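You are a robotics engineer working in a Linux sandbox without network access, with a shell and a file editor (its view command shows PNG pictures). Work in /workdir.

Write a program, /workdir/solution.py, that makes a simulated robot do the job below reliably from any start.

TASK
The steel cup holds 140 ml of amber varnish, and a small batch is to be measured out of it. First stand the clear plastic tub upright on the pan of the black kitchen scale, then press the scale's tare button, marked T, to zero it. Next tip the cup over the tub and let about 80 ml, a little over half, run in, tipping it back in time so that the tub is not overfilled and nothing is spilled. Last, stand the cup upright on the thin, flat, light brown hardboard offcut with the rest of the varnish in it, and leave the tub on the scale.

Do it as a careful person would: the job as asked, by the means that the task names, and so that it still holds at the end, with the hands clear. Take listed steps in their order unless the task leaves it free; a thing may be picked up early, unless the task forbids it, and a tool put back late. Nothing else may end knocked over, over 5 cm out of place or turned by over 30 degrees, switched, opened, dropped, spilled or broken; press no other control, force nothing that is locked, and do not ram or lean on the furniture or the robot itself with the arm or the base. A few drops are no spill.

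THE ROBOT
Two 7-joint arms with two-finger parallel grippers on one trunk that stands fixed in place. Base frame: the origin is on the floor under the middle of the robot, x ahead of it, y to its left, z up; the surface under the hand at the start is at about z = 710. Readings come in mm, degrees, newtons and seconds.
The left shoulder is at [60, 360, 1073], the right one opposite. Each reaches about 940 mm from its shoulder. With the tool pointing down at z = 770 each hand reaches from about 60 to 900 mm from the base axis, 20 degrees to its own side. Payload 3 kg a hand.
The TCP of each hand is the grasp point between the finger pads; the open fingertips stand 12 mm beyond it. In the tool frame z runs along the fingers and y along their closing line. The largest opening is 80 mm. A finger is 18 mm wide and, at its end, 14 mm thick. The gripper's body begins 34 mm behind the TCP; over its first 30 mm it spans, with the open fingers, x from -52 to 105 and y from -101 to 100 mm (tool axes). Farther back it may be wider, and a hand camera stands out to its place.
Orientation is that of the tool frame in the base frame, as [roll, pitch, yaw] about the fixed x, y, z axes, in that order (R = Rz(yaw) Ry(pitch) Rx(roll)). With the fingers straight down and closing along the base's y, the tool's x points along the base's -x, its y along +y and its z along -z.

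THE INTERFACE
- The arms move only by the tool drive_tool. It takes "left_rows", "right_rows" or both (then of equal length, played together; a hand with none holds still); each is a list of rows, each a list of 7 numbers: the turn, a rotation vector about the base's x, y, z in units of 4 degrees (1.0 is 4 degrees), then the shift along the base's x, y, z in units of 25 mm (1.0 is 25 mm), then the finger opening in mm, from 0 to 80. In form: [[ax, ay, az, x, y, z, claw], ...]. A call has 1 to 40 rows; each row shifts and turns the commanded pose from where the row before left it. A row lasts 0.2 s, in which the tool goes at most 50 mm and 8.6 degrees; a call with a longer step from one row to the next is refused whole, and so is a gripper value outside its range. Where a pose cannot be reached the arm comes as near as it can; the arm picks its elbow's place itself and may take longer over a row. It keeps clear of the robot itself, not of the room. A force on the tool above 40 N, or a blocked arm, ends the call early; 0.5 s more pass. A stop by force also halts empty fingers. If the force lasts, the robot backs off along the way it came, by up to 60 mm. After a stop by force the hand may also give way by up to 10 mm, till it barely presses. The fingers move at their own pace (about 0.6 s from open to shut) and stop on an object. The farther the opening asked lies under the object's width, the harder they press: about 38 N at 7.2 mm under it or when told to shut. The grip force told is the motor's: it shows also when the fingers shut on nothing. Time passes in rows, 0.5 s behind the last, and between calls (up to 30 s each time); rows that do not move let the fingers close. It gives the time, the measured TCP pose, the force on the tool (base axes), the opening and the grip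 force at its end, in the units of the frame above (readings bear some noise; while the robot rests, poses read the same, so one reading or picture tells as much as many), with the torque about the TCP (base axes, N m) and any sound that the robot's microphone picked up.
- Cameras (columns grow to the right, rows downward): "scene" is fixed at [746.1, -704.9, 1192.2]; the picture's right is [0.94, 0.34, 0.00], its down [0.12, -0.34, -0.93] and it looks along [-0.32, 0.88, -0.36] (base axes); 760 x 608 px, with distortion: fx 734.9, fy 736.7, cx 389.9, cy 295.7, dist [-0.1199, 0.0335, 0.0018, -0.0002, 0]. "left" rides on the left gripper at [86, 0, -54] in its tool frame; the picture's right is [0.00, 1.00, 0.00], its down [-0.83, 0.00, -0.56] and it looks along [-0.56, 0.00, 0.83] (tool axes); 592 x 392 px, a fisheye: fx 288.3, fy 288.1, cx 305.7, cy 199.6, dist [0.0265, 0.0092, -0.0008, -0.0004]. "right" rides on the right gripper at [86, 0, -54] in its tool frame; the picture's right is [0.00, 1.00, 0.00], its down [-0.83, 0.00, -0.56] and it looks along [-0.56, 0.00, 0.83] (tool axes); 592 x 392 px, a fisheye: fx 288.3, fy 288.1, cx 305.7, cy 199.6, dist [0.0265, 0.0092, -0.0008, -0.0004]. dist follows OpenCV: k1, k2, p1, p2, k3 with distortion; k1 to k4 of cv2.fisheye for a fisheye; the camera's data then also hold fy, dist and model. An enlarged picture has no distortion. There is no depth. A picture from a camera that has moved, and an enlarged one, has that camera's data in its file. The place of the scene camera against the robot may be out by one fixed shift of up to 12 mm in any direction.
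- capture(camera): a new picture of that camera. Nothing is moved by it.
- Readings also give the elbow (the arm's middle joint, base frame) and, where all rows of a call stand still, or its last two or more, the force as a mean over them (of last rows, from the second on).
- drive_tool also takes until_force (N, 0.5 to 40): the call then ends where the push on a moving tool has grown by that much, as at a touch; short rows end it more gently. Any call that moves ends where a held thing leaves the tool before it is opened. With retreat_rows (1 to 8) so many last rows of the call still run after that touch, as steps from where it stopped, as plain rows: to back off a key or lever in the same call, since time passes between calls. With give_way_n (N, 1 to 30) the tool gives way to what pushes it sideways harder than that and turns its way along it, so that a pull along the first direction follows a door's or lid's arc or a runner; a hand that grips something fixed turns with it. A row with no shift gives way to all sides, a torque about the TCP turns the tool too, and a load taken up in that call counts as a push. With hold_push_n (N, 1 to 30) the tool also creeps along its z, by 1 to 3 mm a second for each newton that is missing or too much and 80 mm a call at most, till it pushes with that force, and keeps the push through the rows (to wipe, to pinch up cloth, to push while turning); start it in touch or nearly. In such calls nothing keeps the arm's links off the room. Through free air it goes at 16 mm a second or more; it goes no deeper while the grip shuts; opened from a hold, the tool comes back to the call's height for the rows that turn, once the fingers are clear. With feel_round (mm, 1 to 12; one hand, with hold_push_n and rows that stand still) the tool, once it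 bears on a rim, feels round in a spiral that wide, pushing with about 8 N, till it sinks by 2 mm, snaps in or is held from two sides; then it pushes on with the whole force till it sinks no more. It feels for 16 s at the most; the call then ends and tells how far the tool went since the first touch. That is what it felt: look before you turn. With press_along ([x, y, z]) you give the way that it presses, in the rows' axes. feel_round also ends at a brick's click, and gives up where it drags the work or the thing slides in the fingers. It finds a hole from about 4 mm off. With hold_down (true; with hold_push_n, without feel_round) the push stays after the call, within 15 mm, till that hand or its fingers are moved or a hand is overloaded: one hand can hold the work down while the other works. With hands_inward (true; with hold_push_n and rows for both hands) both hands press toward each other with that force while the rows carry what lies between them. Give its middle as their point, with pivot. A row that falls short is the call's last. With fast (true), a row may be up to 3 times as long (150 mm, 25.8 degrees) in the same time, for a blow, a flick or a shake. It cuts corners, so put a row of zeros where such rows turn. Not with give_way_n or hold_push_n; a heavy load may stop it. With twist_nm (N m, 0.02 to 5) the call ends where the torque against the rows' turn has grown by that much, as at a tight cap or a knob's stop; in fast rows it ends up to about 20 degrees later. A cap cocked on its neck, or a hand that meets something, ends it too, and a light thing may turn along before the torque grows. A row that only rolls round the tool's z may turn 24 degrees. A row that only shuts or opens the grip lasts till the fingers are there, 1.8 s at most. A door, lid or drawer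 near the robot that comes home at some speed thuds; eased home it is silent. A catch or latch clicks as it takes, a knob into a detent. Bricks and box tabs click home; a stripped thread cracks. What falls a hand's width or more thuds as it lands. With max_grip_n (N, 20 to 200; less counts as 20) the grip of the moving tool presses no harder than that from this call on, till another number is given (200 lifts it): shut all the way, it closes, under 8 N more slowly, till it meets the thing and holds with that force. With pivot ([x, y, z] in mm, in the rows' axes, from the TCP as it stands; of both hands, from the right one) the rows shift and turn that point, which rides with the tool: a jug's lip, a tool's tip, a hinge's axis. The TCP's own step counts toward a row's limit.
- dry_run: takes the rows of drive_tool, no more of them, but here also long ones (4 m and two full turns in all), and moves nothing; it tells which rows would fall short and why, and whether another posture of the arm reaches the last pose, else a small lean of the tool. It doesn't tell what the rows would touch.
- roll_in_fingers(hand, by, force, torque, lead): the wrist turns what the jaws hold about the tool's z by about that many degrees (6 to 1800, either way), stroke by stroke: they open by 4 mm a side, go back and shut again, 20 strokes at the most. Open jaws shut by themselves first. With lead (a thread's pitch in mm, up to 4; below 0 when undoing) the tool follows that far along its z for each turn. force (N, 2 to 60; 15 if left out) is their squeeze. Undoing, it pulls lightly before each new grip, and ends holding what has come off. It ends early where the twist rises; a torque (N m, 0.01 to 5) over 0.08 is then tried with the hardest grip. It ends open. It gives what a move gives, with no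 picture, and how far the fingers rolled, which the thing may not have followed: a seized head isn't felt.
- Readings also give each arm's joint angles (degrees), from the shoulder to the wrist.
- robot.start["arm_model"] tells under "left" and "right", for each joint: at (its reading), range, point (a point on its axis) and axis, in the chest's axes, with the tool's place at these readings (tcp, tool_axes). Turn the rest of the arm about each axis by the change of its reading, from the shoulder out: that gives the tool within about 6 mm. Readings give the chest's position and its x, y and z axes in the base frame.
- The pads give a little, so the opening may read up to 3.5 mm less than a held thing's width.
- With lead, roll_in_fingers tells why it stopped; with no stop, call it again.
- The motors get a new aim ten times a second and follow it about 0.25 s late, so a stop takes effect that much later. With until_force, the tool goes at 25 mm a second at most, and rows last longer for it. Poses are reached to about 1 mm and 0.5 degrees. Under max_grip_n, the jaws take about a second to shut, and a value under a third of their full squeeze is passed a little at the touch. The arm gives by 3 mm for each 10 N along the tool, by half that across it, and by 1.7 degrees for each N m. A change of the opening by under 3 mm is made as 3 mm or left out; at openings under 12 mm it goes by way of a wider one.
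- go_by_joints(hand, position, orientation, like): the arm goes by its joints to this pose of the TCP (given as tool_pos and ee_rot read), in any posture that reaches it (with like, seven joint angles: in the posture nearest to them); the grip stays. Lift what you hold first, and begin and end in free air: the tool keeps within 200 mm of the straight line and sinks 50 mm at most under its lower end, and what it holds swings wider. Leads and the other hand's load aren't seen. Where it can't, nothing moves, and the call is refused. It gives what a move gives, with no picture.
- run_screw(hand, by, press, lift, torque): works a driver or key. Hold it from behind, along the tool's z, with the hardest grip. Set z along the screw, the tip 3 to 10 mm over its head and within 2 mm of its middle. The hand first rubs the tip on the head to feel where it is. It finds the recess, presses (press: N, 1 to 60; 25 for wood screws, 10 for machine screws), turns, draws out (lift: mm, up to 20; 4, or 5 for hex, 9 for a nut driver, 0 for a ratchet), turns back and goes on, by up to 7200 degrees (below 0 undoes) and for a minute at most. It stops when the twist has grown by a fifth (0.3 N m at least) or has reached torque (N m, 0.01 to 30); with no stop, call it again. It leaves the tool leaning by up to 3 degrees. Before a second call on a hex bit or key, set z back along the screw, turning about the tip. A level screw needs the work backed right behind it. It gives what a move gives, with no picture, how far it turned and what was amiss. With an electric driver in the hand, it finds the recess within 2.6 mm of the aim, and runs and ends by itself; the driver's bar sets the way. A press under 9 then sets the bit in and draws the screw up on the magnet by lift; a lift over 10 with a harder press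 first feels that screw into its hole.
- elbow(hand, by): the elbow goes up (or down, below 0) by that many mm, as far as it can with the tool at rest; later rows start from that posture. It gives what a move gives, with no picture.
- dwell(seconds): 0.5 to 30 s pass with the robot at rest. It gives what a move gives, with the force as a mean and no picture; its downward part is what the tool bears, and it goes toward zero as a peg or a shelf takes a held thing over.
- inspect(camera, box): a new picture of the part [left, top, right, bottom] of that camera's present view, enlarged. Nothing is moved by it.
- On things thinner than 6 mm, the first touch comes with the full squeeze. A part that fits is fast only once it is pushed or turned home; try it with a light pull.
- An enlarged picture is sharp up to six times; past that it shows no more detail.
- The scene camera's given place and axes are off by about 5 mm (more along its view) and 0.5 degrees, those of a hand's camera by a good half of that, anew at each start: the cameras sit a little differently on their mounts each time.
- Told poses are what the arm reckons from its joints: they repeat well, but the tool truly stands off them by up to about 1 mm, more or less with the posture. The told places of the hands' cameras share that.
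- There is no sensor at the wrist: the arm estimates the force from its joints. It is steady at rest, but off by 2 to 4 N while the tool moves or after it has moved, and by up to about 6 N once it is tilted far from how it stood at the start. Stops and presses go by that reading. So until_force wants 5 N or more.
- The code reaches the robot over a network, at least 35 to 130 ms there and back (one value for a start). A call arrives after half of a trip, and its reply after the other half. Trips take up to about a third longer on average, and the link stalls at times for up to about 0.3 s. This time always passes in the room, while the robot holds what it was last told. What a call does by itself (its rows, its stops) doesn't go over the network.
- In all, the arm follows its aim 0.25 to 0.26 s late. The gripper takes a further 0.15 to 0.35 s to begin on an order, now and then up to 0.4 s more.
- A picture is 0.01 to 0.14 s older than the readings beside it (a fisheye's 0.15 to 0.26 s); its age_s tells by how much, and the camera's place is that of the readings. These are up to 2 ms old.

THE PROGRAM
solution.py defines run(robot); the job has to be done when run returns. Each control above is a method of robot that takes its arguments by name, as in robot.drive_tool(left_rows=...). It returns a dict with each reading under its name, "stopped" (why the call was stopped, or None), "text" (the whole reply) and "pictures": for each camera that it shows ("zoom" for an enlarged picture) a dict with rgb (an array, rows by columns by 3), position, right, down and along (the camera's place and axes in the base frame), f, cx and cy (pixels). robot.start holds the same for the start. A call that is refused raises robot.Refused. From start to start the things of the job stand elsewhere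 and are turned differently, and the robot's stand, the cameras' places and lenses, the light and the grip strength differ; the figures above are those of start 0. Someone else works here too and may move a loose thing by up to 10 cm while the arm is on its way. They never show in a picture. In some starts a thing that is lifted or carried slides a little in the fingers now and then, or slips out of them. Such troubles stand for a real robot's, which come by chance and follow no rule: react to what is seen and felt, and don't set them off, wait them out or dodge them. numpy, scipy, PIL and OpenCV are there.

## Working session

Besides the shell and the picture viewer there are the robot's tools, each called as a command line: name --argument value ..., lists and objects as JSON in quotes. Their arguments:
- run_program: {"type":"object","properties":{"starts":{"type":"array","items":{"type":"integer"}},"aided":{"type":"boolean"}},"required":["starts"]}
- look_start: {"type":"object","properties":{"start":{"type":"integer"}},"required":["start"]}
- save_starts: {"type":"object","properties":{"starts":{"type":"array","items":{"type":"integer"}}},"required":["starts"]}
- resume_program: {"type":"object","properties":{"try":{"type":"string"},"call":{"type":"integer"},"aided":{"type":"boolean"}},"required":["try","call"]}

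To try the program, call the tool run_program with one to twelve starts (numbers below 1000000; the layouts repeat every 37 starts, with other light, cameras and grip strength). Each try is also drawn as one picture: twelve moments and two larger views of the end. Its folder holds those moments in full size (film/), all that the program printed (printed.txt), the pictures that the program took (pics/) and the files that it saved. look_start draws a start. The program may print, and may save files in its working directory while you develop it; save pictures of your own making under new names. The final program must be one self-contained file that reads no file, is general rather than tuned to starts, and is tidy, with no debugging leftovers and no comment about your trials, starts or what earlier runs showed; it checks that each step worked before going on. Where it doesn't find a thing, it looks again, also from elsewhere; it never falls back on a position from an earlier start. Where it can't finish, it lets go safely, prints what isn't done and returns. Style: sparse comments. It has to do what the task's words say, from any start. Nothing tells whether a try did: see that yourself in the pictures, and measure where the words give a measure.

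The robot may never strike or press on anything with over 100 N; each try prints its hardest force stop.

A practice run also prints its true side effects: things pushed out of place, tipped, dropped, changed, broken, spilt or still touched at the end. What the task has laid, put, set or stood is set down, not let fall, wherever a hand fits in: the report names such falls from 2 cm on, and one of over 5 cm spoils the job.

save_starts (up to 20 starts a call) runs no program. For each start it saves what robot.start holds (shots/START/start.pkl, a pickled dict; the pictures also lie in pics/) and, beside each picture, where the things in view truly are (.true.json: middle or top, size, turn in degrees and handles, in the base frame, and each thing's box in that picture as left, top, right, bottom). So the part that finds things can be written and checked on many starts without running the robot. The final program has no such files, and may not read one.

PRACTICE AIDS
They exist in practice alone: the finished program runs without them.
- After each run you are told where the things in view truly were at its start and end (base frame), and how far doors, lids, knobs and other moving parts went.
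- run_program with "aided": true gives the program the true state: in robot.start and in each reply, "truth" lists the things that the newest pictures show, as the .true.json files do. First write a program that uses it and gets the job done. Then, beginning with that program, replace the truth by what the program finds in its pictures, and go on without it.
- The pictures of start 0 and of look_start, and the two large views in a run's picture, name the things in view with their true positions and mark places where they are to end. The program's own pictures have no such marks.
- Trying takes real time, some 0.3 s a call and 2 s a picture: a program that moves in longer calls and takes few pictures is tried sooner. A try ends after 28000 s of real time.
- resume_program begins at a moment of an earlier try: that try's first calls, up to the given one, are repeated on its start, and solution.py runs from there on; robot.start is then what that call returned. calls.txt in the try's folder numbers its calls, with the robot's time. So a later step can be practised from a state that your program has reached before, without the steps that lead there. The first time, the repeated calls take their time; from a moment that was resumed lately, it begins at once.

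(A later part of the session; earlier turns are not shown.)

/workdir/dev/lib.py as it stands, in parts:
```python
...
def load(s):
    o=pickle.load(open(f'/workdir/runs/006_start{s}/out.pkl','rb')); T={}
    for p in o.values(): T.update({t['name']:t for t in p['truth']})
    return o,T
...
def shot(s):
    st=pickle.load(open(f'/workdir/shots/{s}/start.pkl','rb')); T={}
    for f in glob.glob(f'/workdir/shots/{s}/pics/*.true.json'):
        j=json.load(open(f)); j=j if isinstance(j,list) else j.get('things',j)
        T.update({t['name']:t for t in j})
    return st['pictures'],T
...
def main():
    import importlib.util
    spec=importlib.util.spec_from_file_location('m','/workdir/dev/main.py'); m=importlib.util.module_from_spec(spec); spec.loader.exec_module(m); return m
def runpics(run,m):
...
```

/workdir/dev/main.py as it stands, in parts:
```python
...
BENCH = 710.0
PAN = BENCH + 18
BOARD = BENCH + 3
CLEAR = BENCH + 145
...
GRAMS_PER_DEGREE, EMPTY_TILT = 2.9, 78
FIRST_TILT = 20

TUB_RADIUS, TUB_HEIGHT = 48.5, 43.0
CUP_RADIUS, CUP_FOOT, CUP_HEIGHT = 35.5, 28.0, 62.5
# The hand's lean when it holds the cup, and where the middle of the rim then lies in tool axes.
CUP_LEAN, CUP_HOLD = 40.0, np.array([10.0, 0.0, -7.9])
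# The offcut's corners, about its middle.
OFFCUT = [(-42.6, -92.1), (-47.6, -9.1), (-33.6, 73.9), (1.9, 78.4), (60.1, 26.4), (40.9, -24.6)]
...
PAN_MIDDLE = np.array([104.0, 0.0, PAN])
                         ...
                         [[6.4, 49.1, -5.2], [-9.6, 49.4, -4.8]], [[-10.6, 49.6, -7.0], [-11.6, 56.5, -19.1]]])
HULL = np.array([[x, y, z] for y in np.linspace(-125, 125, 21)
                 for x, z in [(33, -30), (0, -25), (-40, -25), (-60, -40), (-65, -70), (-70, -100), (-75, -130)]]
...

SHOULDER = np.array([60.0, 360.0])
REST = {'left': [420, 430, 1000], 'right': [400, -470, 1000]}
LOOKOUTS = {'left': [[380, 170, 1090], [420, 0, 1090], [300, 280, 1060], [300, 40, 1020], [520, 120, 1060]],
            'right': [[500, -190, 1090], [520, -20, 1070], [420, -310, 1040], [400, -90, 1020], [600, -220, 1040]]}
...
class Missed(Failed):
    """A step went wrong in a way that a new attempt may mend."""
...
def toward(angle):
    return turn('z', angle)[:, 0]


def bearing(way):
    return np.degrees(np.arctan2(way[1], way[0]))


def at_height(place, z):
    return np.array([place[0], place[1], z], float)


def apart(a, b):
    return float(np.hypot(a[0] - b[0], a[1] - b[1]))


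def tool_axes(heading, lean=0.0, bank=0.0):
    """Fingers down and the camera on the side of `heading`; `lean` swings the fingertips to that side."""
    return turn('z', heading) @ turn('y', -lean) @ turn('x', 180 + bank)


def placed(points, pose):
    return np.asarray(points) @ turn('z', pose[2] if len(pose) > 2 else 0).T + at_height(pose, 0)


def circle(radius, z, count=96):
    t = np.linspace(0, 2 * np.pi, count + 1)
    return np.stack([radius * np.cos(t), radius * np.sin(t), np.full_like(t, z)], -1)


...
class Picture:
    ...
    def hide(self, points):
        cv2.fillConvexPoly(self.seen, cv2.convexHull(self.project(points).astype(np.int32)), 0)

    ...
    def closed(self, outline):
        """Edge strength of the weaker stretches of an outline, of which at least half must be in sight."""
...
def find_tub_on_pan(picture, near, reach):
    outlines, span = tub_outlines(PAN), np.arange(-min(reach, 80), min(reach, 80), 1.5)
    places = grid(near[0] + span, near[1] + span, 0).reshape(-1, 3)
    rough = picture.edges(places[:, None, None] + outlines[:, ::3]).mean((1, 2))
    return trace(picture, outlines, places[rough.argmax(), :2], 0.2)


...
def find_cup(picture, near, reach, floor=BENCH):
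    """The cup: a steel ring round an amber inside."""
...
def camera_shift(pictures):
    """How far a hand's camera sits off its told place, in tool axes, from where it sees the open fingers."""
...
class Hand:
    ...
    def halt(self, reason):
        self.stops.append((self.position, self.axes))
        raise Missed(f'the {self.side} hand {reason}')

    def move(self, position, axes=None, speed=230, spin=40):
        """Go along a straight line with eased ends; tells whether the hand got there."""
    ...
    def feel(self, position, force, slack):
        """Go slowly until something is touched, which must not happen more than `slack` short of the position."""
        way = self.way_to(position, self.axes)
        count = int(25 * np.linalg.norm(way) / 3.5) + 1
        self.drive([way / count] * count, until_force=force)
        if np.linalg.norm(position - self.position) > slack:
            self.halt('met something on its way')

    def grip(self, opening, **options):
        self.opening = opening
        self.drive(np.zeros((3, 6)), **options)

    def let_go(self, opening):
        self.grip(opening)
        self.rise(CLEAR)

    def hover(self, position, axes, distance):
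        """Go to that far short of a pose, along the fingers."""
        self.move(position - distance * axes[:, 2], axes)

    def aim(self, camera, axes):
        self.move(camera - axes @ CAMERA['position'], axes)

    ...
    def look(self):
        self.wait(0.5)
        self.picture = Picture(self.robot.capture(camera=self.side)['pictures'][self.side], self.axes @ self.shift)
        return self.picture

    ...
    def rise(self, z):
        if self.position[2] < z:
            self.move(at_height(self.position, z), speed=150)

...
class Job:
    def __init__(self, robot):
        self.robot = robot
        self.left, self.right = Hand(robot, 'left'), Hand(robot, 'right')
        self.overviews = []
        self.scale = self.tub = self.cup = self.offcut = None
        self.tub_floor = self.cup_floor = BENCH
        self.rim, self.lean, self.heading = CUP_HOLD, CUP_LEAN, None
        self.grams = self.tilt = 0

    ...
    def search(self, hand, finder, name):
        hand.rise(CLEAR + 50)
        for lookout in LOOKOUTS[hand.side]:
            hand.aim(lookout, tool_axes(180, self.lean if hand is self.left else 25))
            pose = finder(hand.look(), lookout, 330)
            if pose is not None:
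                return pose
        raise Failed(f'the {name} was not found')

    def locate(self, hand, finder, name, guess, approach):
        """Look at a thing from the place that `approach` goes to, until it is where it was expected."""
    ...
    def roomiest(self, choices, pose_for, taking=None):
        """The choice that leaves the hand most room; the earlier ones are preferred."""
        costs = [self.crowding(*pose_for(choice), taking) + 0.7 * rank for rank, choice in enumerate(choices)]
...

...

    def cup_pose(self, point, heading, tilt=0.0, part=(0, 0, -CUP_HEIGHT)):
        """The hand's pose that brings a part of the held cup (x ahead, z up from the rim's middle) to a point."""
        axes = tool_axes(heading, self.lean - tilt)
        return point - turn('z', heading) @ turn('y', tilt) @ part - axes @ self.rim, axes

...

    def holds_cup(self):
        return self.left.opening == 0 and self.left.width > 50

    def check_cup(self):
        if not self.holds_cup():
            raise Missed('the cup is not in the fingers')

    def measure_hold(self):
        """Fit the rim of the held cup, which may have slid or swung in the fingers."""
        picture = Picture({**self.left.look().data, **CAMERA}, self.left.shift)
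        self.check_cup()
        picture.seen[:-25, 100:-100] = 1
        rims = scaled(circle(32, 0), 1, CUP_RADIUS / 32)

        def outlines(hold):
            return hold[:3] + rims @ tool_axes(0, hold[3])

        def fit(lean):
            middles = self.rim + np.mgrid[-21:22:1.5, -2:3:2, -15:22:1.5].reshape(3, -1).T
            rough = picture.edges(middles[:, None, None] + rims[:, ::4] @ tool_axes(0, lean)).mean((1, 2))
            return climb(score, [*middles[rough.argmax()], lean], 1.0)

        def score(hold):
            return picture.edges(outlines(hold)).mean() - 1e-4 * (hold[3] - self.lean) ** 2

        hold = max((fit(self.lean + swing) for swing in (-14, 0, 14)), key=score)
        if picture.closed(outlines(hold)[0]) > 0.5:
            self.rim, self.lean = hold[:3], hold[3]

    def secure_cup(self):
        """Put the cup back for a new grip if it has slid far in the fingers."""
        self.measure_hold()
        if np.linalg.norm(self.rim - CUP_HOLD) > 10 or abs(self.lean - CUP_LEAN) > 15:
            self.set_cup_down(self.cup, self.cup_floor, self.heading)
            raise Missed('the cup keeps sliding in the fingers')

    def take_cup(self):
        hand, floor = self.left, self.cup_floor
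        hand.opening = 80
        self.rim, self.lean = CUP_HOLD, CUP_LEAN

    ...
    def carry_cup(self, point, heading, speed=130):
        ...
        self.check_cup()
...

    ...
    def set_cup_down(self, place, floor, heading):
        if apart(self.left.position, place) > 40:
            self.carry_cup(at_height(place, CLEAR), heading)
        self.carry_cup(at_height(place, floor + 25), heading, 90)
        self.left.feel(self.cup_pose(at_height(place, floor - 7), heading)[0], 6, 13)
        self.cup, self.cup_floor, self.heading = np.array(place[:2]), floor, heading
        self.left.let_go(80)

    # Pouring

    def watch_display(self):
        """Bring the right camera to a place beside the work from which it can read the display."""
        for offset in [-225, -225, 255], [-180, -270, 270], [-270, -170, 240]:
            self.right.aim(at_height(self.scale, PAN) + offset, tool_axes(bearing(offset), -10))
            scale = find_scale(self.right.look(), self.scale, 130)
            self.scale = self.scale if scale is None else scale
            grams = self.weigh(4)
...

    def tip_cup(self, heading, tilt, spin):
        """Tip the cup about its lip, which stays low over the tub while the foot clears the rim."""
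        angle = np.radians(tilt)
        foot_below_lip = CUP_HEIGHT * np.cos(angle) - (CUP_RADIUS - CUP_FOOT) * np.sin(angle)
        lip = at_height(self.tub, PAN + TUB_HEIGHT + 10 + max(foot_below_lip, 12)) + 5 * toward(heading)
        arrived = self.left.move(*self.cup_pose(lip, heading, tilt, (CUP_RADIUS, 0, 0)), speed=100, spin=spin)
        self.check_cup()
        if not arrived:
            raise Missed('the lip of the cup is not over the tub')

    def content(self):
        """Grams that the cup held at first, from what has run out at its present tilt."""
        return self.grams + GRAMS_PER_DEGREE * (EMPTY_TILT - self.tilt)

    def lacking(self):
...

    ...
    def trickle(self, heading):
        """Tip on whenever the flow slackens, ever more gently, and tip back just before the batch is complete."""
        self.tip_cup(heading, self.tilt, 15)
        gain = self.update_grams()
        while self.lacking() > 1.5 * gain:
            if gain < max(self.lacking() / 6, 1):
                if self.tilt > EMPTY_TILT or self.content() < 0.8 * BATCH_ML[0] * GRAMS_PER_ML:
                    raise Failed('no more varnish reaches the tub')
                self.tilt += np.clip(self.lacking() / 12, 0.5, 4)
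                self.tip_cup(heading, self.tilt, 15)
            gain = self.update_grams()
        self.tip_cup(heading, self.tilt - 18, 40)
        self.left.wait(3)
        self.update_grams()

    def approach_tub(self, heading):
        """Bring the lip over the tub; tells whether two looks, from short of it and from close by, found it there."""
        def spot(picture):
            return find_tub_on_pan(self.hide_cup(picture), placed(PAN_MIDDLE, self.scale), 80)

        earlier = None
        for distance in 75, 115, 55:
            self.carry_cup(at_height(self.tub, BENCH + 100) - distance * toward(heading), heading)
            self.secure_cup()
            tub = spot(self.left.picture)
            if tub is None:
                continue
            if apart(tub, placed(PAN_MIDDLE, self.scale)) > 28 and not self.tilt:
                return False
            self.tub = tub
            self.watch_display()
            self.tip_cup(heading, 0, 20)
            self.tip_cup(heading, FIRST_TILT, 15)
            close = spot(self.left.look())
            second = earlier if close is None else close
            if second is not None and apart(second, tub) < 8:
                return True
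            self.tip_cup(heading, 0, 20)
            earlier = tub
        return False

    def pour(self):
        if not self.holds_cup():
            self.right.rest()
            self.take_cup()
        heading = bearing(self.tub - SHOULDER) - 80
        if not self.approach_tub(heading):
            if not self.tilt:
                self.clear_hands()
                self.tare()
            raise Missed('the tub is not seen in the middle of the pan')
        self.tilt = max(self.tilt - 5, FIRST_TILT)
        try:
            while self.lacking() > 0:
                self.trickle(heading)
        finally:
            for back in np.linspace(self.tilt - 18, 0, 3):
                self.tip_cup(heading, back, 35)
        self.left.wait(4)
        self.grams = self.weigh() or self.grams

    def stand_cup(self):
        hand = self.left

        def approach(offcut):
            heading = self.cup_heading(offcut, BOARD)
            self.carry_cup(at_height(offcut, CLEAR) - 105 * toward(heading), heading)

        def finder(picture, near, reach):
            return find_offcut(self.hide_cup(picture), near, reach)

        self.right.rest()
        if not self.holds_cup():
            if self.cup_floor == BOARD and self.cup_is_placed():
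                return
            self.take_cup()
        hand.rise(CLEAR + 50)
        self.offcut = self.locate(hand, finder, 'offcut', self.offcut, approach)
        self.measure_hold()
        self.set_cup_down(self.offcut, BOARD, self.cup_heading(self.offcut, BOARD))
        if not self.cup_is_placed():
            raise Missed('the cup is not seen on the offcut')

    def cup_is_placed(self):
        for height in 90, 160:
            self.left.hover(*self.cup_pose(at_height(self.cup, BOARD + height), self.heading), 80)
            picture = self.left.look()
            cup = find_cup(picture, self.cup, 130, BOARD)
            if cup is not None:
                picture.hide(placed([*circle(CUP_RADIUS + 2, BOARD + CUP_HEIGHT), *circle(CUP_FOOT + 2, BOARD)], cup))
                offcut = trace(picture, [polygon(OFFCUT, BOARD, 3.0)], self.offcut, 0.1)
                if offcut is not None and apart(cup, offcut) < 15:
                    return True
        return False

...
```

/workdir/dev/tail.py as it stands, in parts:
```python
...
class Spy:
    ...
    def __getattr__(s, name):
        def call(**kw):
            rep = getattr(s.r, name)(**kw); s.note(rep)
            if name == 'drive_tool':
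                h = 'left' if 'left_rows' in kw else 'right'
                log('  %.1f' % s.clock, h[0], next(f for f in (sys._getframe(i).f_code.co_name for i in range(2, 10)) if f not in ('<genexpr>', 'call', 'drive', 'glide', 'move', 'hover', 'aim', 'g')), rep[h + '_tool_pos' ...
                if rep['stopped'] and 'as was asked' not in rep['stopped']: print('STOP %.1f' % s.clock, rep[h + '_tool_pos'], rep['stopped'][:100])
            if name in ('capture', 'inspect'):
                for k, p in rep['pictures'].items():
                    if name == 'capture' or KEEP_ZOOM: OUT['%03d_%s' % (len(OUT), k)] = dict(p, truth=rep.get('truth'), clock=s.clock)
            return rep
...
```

View /tmp/a.jpg

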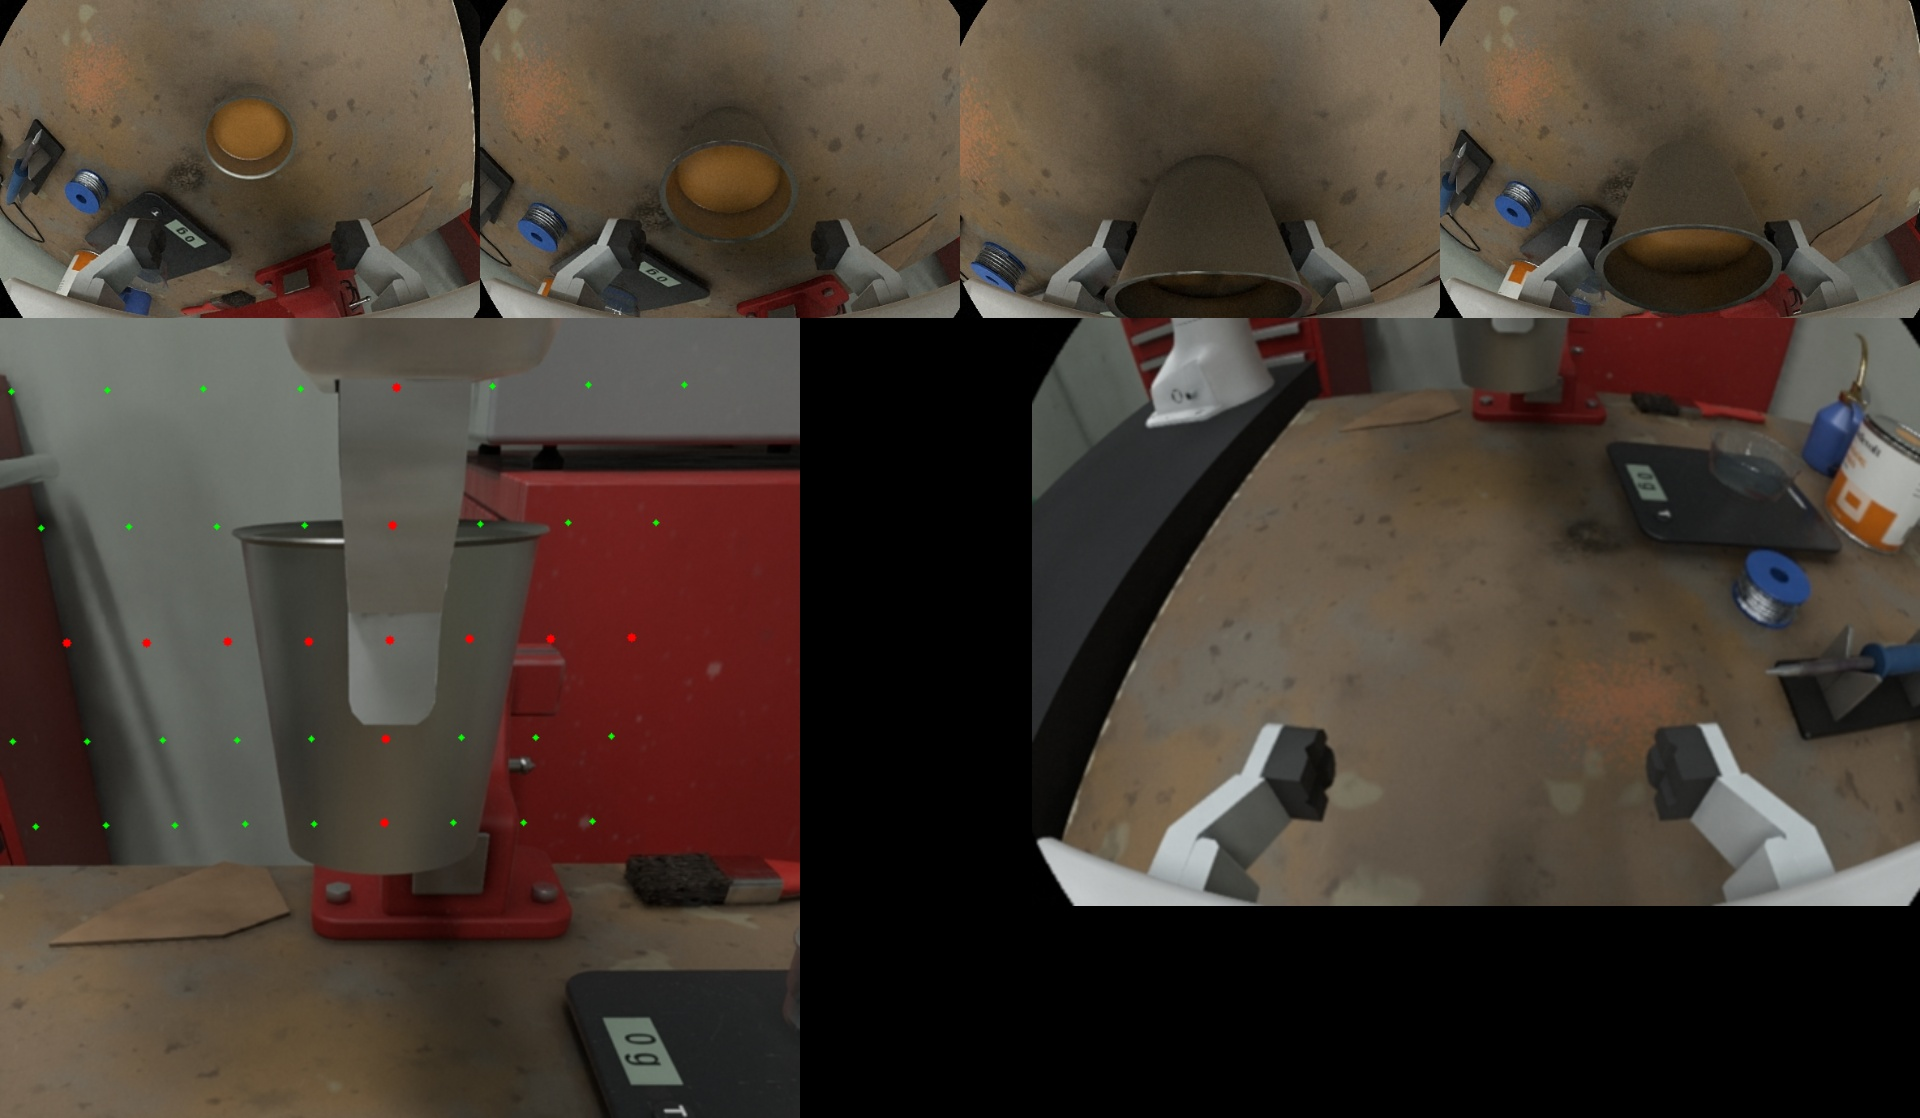

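```bash
cd /workdir && cp dev/main.py dev/main_v3_lean.py && python3 - <<'E'
s=open('dev/main.py').read()
def rep(a,b,n=1):
    global s
    assert s.count(a)==n,(a,s.count(a))
    s=s.replace(a,b)
def between(a,b,new):
    global s
    i=s.index(a); j=s.index(b,i); s=s[:i]+new+s[j:]
between("# The hand's lean when","# The offcut's corners","""# The cup is gripped this far under its rim, on the taper, which wedges it if it slides.
CUP_GRIP, CUP_TAPER = 28.0, 0.25
""")
between("HULL = np.array(","SHOULDER =","""HULL = np.array([[x, y, -25] for x in range(-50, 51, 25) for y in range(-120, 121, 12)]
                + [[x, y, -25] for x in (-70, 75, 100, 120) for y in range(-36, 37, 12)])

""")
rep("[300, 280, 1060], [300, 40, 1020]","[350, 260, 1080], [310, 40, 1040]")
rep("""        self.rim, self.lean, self.heading = CUP_HOLD, CUP_LEAN, None
""","""        self.heading = self.cup_width = None
""")
rep("""            hand.aim(lookout, tool_axes(180, self.lean if hand is self.left else 25))
""","""            if hand is self.left and self.holds_cup():
                hand.aim(np.add(lookout, [-120, 0, 0]), tool_axes(180))
            else:
                hand.aim(lookout, tool_axes(180, 25))
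""")
between("    def cup_pose(","    # Pouring",'''    def holds_cup(self):
        return self.left.opening == 0 and self.left.width > 50

    def slide(self):
        """How far the cup has slid down in the fingers, which its taper forces apart."""
        return (self.left.width - self.cup_width) / CUP_TAPER if self.holds_cup() else 0

    def cup_pose(self, place, z, heading):
        """The hand's pose with the cup's foot at that height."""
        return at_height(place, z + CUP_HEIGHT - CUP_GRIP + max(self.slide(), 0)), tool_axes(heading)

    def cup_heading(self, place, floor):
        return self.roomiest([215, 180, 245, 150, 275, 120], lambda to: self.cup_pose(place, floor, to), 'cup')

    def move_cup(self, position, axes, speed=130, spin=30):
        arrived = self.left.move(position, axes, speed, spin)
        if not self.holds_cup():
            raise Missed('the cup is not in the fingers')
        if not arrived:
            self.left.halt('fell short with the cup')

    def secure_cup(self):
        """Put the cup back for a new grip if it has slid."""
        if abs(self.slide()) > 7:
            self.set_cup_down(self.cup, self.cup_floor, self.heading)
            raise Missed('the cup keeps sliding in the fingers')

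    def take_cup(self):
        hand, floor = self.left, self.cup_floor
        hand.opening = 80

        def finder(picture, near, reach):
            return find_cup(picture, near, reach, floor)

        def approach(cup):
            hand.move(*self.cup_pose(cup, floor + 125, self.cup_heading(cup, floor)))

        hand.rise(CLEAR)
        self.cup = self.locate(hand, finder, 'cup', self.cup, approach)
        self.heading = self.cup_heading(self.cup, floor)
        hand.move(*self.cup_pose(self.cup, floor + 65, self.heading))
        cup = finder(hand.look(), self.cup, 20)
        if cup is None or apart(cup, self.cup) > 8:
            raise Missed('the cup has moved')
        hand.move(*self.cup_pose(cup, floor + 48, self.heading))
        hand.feel(self.cup_pose(cup, floor, self.heading)[0], 8, 6)
        hand.grip(0, max_grip_n=60)
        self.cup_width = hand.width
        self.move_cup(*self.cup_pose(cup, BENCH + 100, self.heading), 90)
        self.secure_cup()

    def hide_cup(self, picture):
        """Take the held cup out of a picture by the hand that holds it."""
        rim = self.slide() - CUP_GRIP
        cup = np.vstack([circle(CUP_RADIUS + 3, rim), circle(CUP_FOOT + 3, rim + CUP_HEIGHT + 2)])
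        picture.hide(self.left.position + cup @ self.left.axes.T)
        return picture

    def set_cup_down(self, place, floor, heading):
        if apart(self.left.position, place) > 40:
            self.move_cup(*self.cup_pose(place, CLEAR, heading))
        self.move_cup(*self.cup_pose(place, floor + 25, heading), 110)
        self.left.feel(self.cup_pose(place, floor - 9, heading)[0], 6, 18)
        self.cup, self.cup_floor, self.heading = np.array(place[:2]), floor, heading
        self.left.let_go(80)

''')
between("    def tip_cup(","    def content(",'''    def tip_cup(self, heading, tilt, spin):
        """Tip the cup away from the camera, about its lip, which is kept as low over the tub as the foot allows."""
        angle = np.radians(tilt)
        foot_below_lip = CUP_HEIGHT * np.cos(angle) - (CUP_RADIUS - CUP_FOOT) * np.sin(angle)
        lip = at_height(self.tub, PAN + TUB_HEIGHT + 12 + max(foot_below_lip, 14)) - 5 * toward(heading)
        axes = tool_axes(heading, tilt)
        self.move_cup(lip - axes @ [-CUP_RADIUS, 0, max(self.slide(), 0) - CUP_GRIP], axes, 100, spin)

''')
rep("""        while self.lacking() > 1.5 * gain:
""","""        while self.lacking() > 1.5 * gain:
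            if abs(self.slide()) > 9:
                raise Missed('the cup keeps sliding in the fingers')
""")
between("    def approach_tub(","    def pour(",'''    def approach_tub(self, heading):
        """Bring the cup over the tub; tells whether the tub is seen there, and well on the pan."""
        for distance in 45, 85, 15:
            self.move_cup(*self.cup_pose(self.tub - distance * toward(heading)[:2], BENCH + 105, heading))
            self.secure_cup()
            middle = placed(PAN_MIDDLE, self.scale)
            tub = find_tub_on_pan(self.hide_cup(self.left.look()), middle, 80)
            if tub is not None:
                self.tub = tub
                return self.tilt > 0 or apart(tub, middle) < 28
        return False

''')
rep("""        self.tilt = max(self.tilt - 5, FIRST_TILT)
""","""        self.watch_display()
        self.tilt = max(self.tilt - 5, 20)
        self.tip_cup(heading, 0, 20)
""")
rep("FIRST_TILT = 20\n","")
rep("""            heading = self.cup_heading(offcut, BOARD)
            self.carry_cup(at_height(offcut, CLEAR) - 105 * toward(heading), heading)
""","""            heading = self.cup_heading(offcut, BOARD)
            self.move_cup(*self.cup_pose(at_height(offcut, 0) - 10 * toward(heading), CLEAR + 60, heading))
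""")
rep("""        self.measure_hold()
        self.set_cup_down(self.offcut""","""        self.set_cup_down(self.offcut""")
rep("""        for height in 90, 160:
            self.left.hover(*self.cup_pose(at_height(self.cup, BOARD + height), self.heading), 80)
""","""        self.left.rise(CLEAR + 30)
        for height in 290, 360:
            self.left.aim(at_height(self.cup, BOARD + height) - 30 * toward(self.heading), tool_axes(self.heading, 30))
""")
open('dev/main.py','w').write(s)
t=open('dev/tail.py').read()
import re
t=re.sub(r"spy_method\(Job, 'measure_hold'.*\n","",t)
t=t.replace("'hover', 'aim', 'g')","'hover', 'aim', 'g', 'move_cup')")
open('dev/tail.py','w').write(t)
E
cat > /tmp/t.py <<'E'
exec(open('/workdir/dev/lib.py').read())
m=main()
for r in('020_start32','021_start22'):
    o=pickle.load(open(f'/workdir/runs/{r}/deep.pkl','rb'))
    for k in('far1','near2'):
        p=o[k]; c=[t for t in p['truth'] if 'cup' in t['name']][0]['centre']
        P=m.Picture(p,p['tool'][1]@m.camera_shift([o['far1'],o['near2']])); x=m.find_cup(P,np.array(c[:2])+[5,3],20 if k=='near2' else 130)
        print(r,k,None if x is None else x-c[:2],P.closed(m.placed(m.circle(32,772.5),c[:2] if x is None else x)))
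st=pickle.load(open('/workdir/shots/0/start.pkl','rb')); K=Kin(st,'left')
for tub in[(718,70),(768,20),(768,120),(718,20),(718,120)]:
    tub=np.array(tub); h=m.bearing(tub-m.SHOULDER)-80; q=np.array([0,40,0,90,0,60,90.]); print(tub)
    for tilt in(0,30,50,65,80):
        a=np.radians(tilt); lip=m.at_height(tub,783+max(62.5*np.cos(a)-7.5*np.sin(a),14))-5*m.toward(h); R=m.tool_axes(h,tilt); p=lip-R@[-35.5,0,-28]
        q,e=K.ik(p,R,q); pts=K.fk(q)[2]
        if tilt in(0,65,80): print('  ',tilt,q.round().astype(int),round(e,1),'j5',pts[4].round(),'j6',pts[5].round(),'j7',pts[6].round())
o,T=shot(24); print({k:(t.get('centre'),t.get('size')) for k,t in T.items() if 'tin' in k or 'oil' in k or k=='lid'})
E
python3 /tmp/t.py
```

```text
020_start32 far1 [-1.    0.86] 1.0
020_start32 near2 [-1.1   0.63] 1.0
021_start22 far1 [ 0.45 -0.14] 1.0
021_start22 near2 [ 0.17 -1.08] 1.0
[718  70]
   0 [ 54  58 -38  80  39  56  83] 0.0 j5 [ 623.   51. 1025.] j6 [ 623.   51. 1025.] j7 [711.  40. 918.]
   65 [13 57  1 77 71 72 48] 0.0 j5 [684. 210. 963.] j6 [684. 210. 963.] j7 [731. 124. 865.]
   80 [ 8 64  4 72 77 83 45] 0.0 j5 [697. 244. 924.] j6 [697. 244. 924.] j7 [735. 138. 844.]
[768  20]
   0 [ 41  70 -27  49  28  66  93] 0.0 j5 [ 676.   19. 1025.] j6 [ 676.   19. 1025.] j7 [760.  -9. 918.]
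   65 [15 74  2 48 67 77 61] 0.0 j5 [730. 170. 949.] j6 [730. 170. 949.] j7 [783.  73. 865.]
   80 [11 84  6 35 74 86 61] 0.0 j5 [739. 202. 905.] j6 [739. 202. 905.] j7 [787.  87. 844.]
[768 120]
   0 [ 44  62 -35  69  36  59  86] 0.0 j5 [ 676.   98. 1025.] j6 [ 676.   98. 1025.] j7 [763.  90. 918.]
   65 [ 8 63  1 67 70 74 53] 0.0 j5 [718. 259. 959.] j6 [718. 259. 959.] j7 [776. 175. 865.]
   80 [ 4 70  4 61 77 84 50] 0.0 j5 [727. 294. 919.] j6 [727. 294. 919.] j7 [779. 189. 844.]
[718  20]
   0 [ 54  61 -36  72  37  58  86] 0.0 j5 [ 623.   11. 1025.] j6 [ 623.   11. 1025.] j7 [709.  -9. 918.]
   65 [17 62  1 70 70 73 52] 0.0 j5 [691. 164. 960.] j6 [691. 164. 960.] j7 [734.  73. 865.]
   80 [12 68  4 64 77 84 48] 0.0 j5 [704. 197. 920.] j6 [704. 197. 920.] j7 [739.  87. 844.]
[718 120]
   0 [ 53  55 -40  86  41  54  81] 0.0 j5 [ 625.   92. 1025.] j6 [ 625.   92. 1025.] j7 [713.  90. 918.]
   65 [ 9 54  2 83 71 72 46] 0.0 j5 [678. 255. 966.] j6 [678. 255. 966.] j7 [728. 174. 865.]
   80 [ 3 60  4 78 77 83 42] 0.0 j5 [688. 292. 927.] j6 [688. 292. 927.] j7 [730. 189. 844.]
{'lid': ([900.0, 60.0, 829.0], [105.0, 105.0, 4.0]), 'oil can': ([950.0, 220.0, 803.0], [186.0, 78.0, 186.0]), 'tin of insulating varnish': ([900.0, 60.0, 768.0], [106.0, 106.0, 117.0])}
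```

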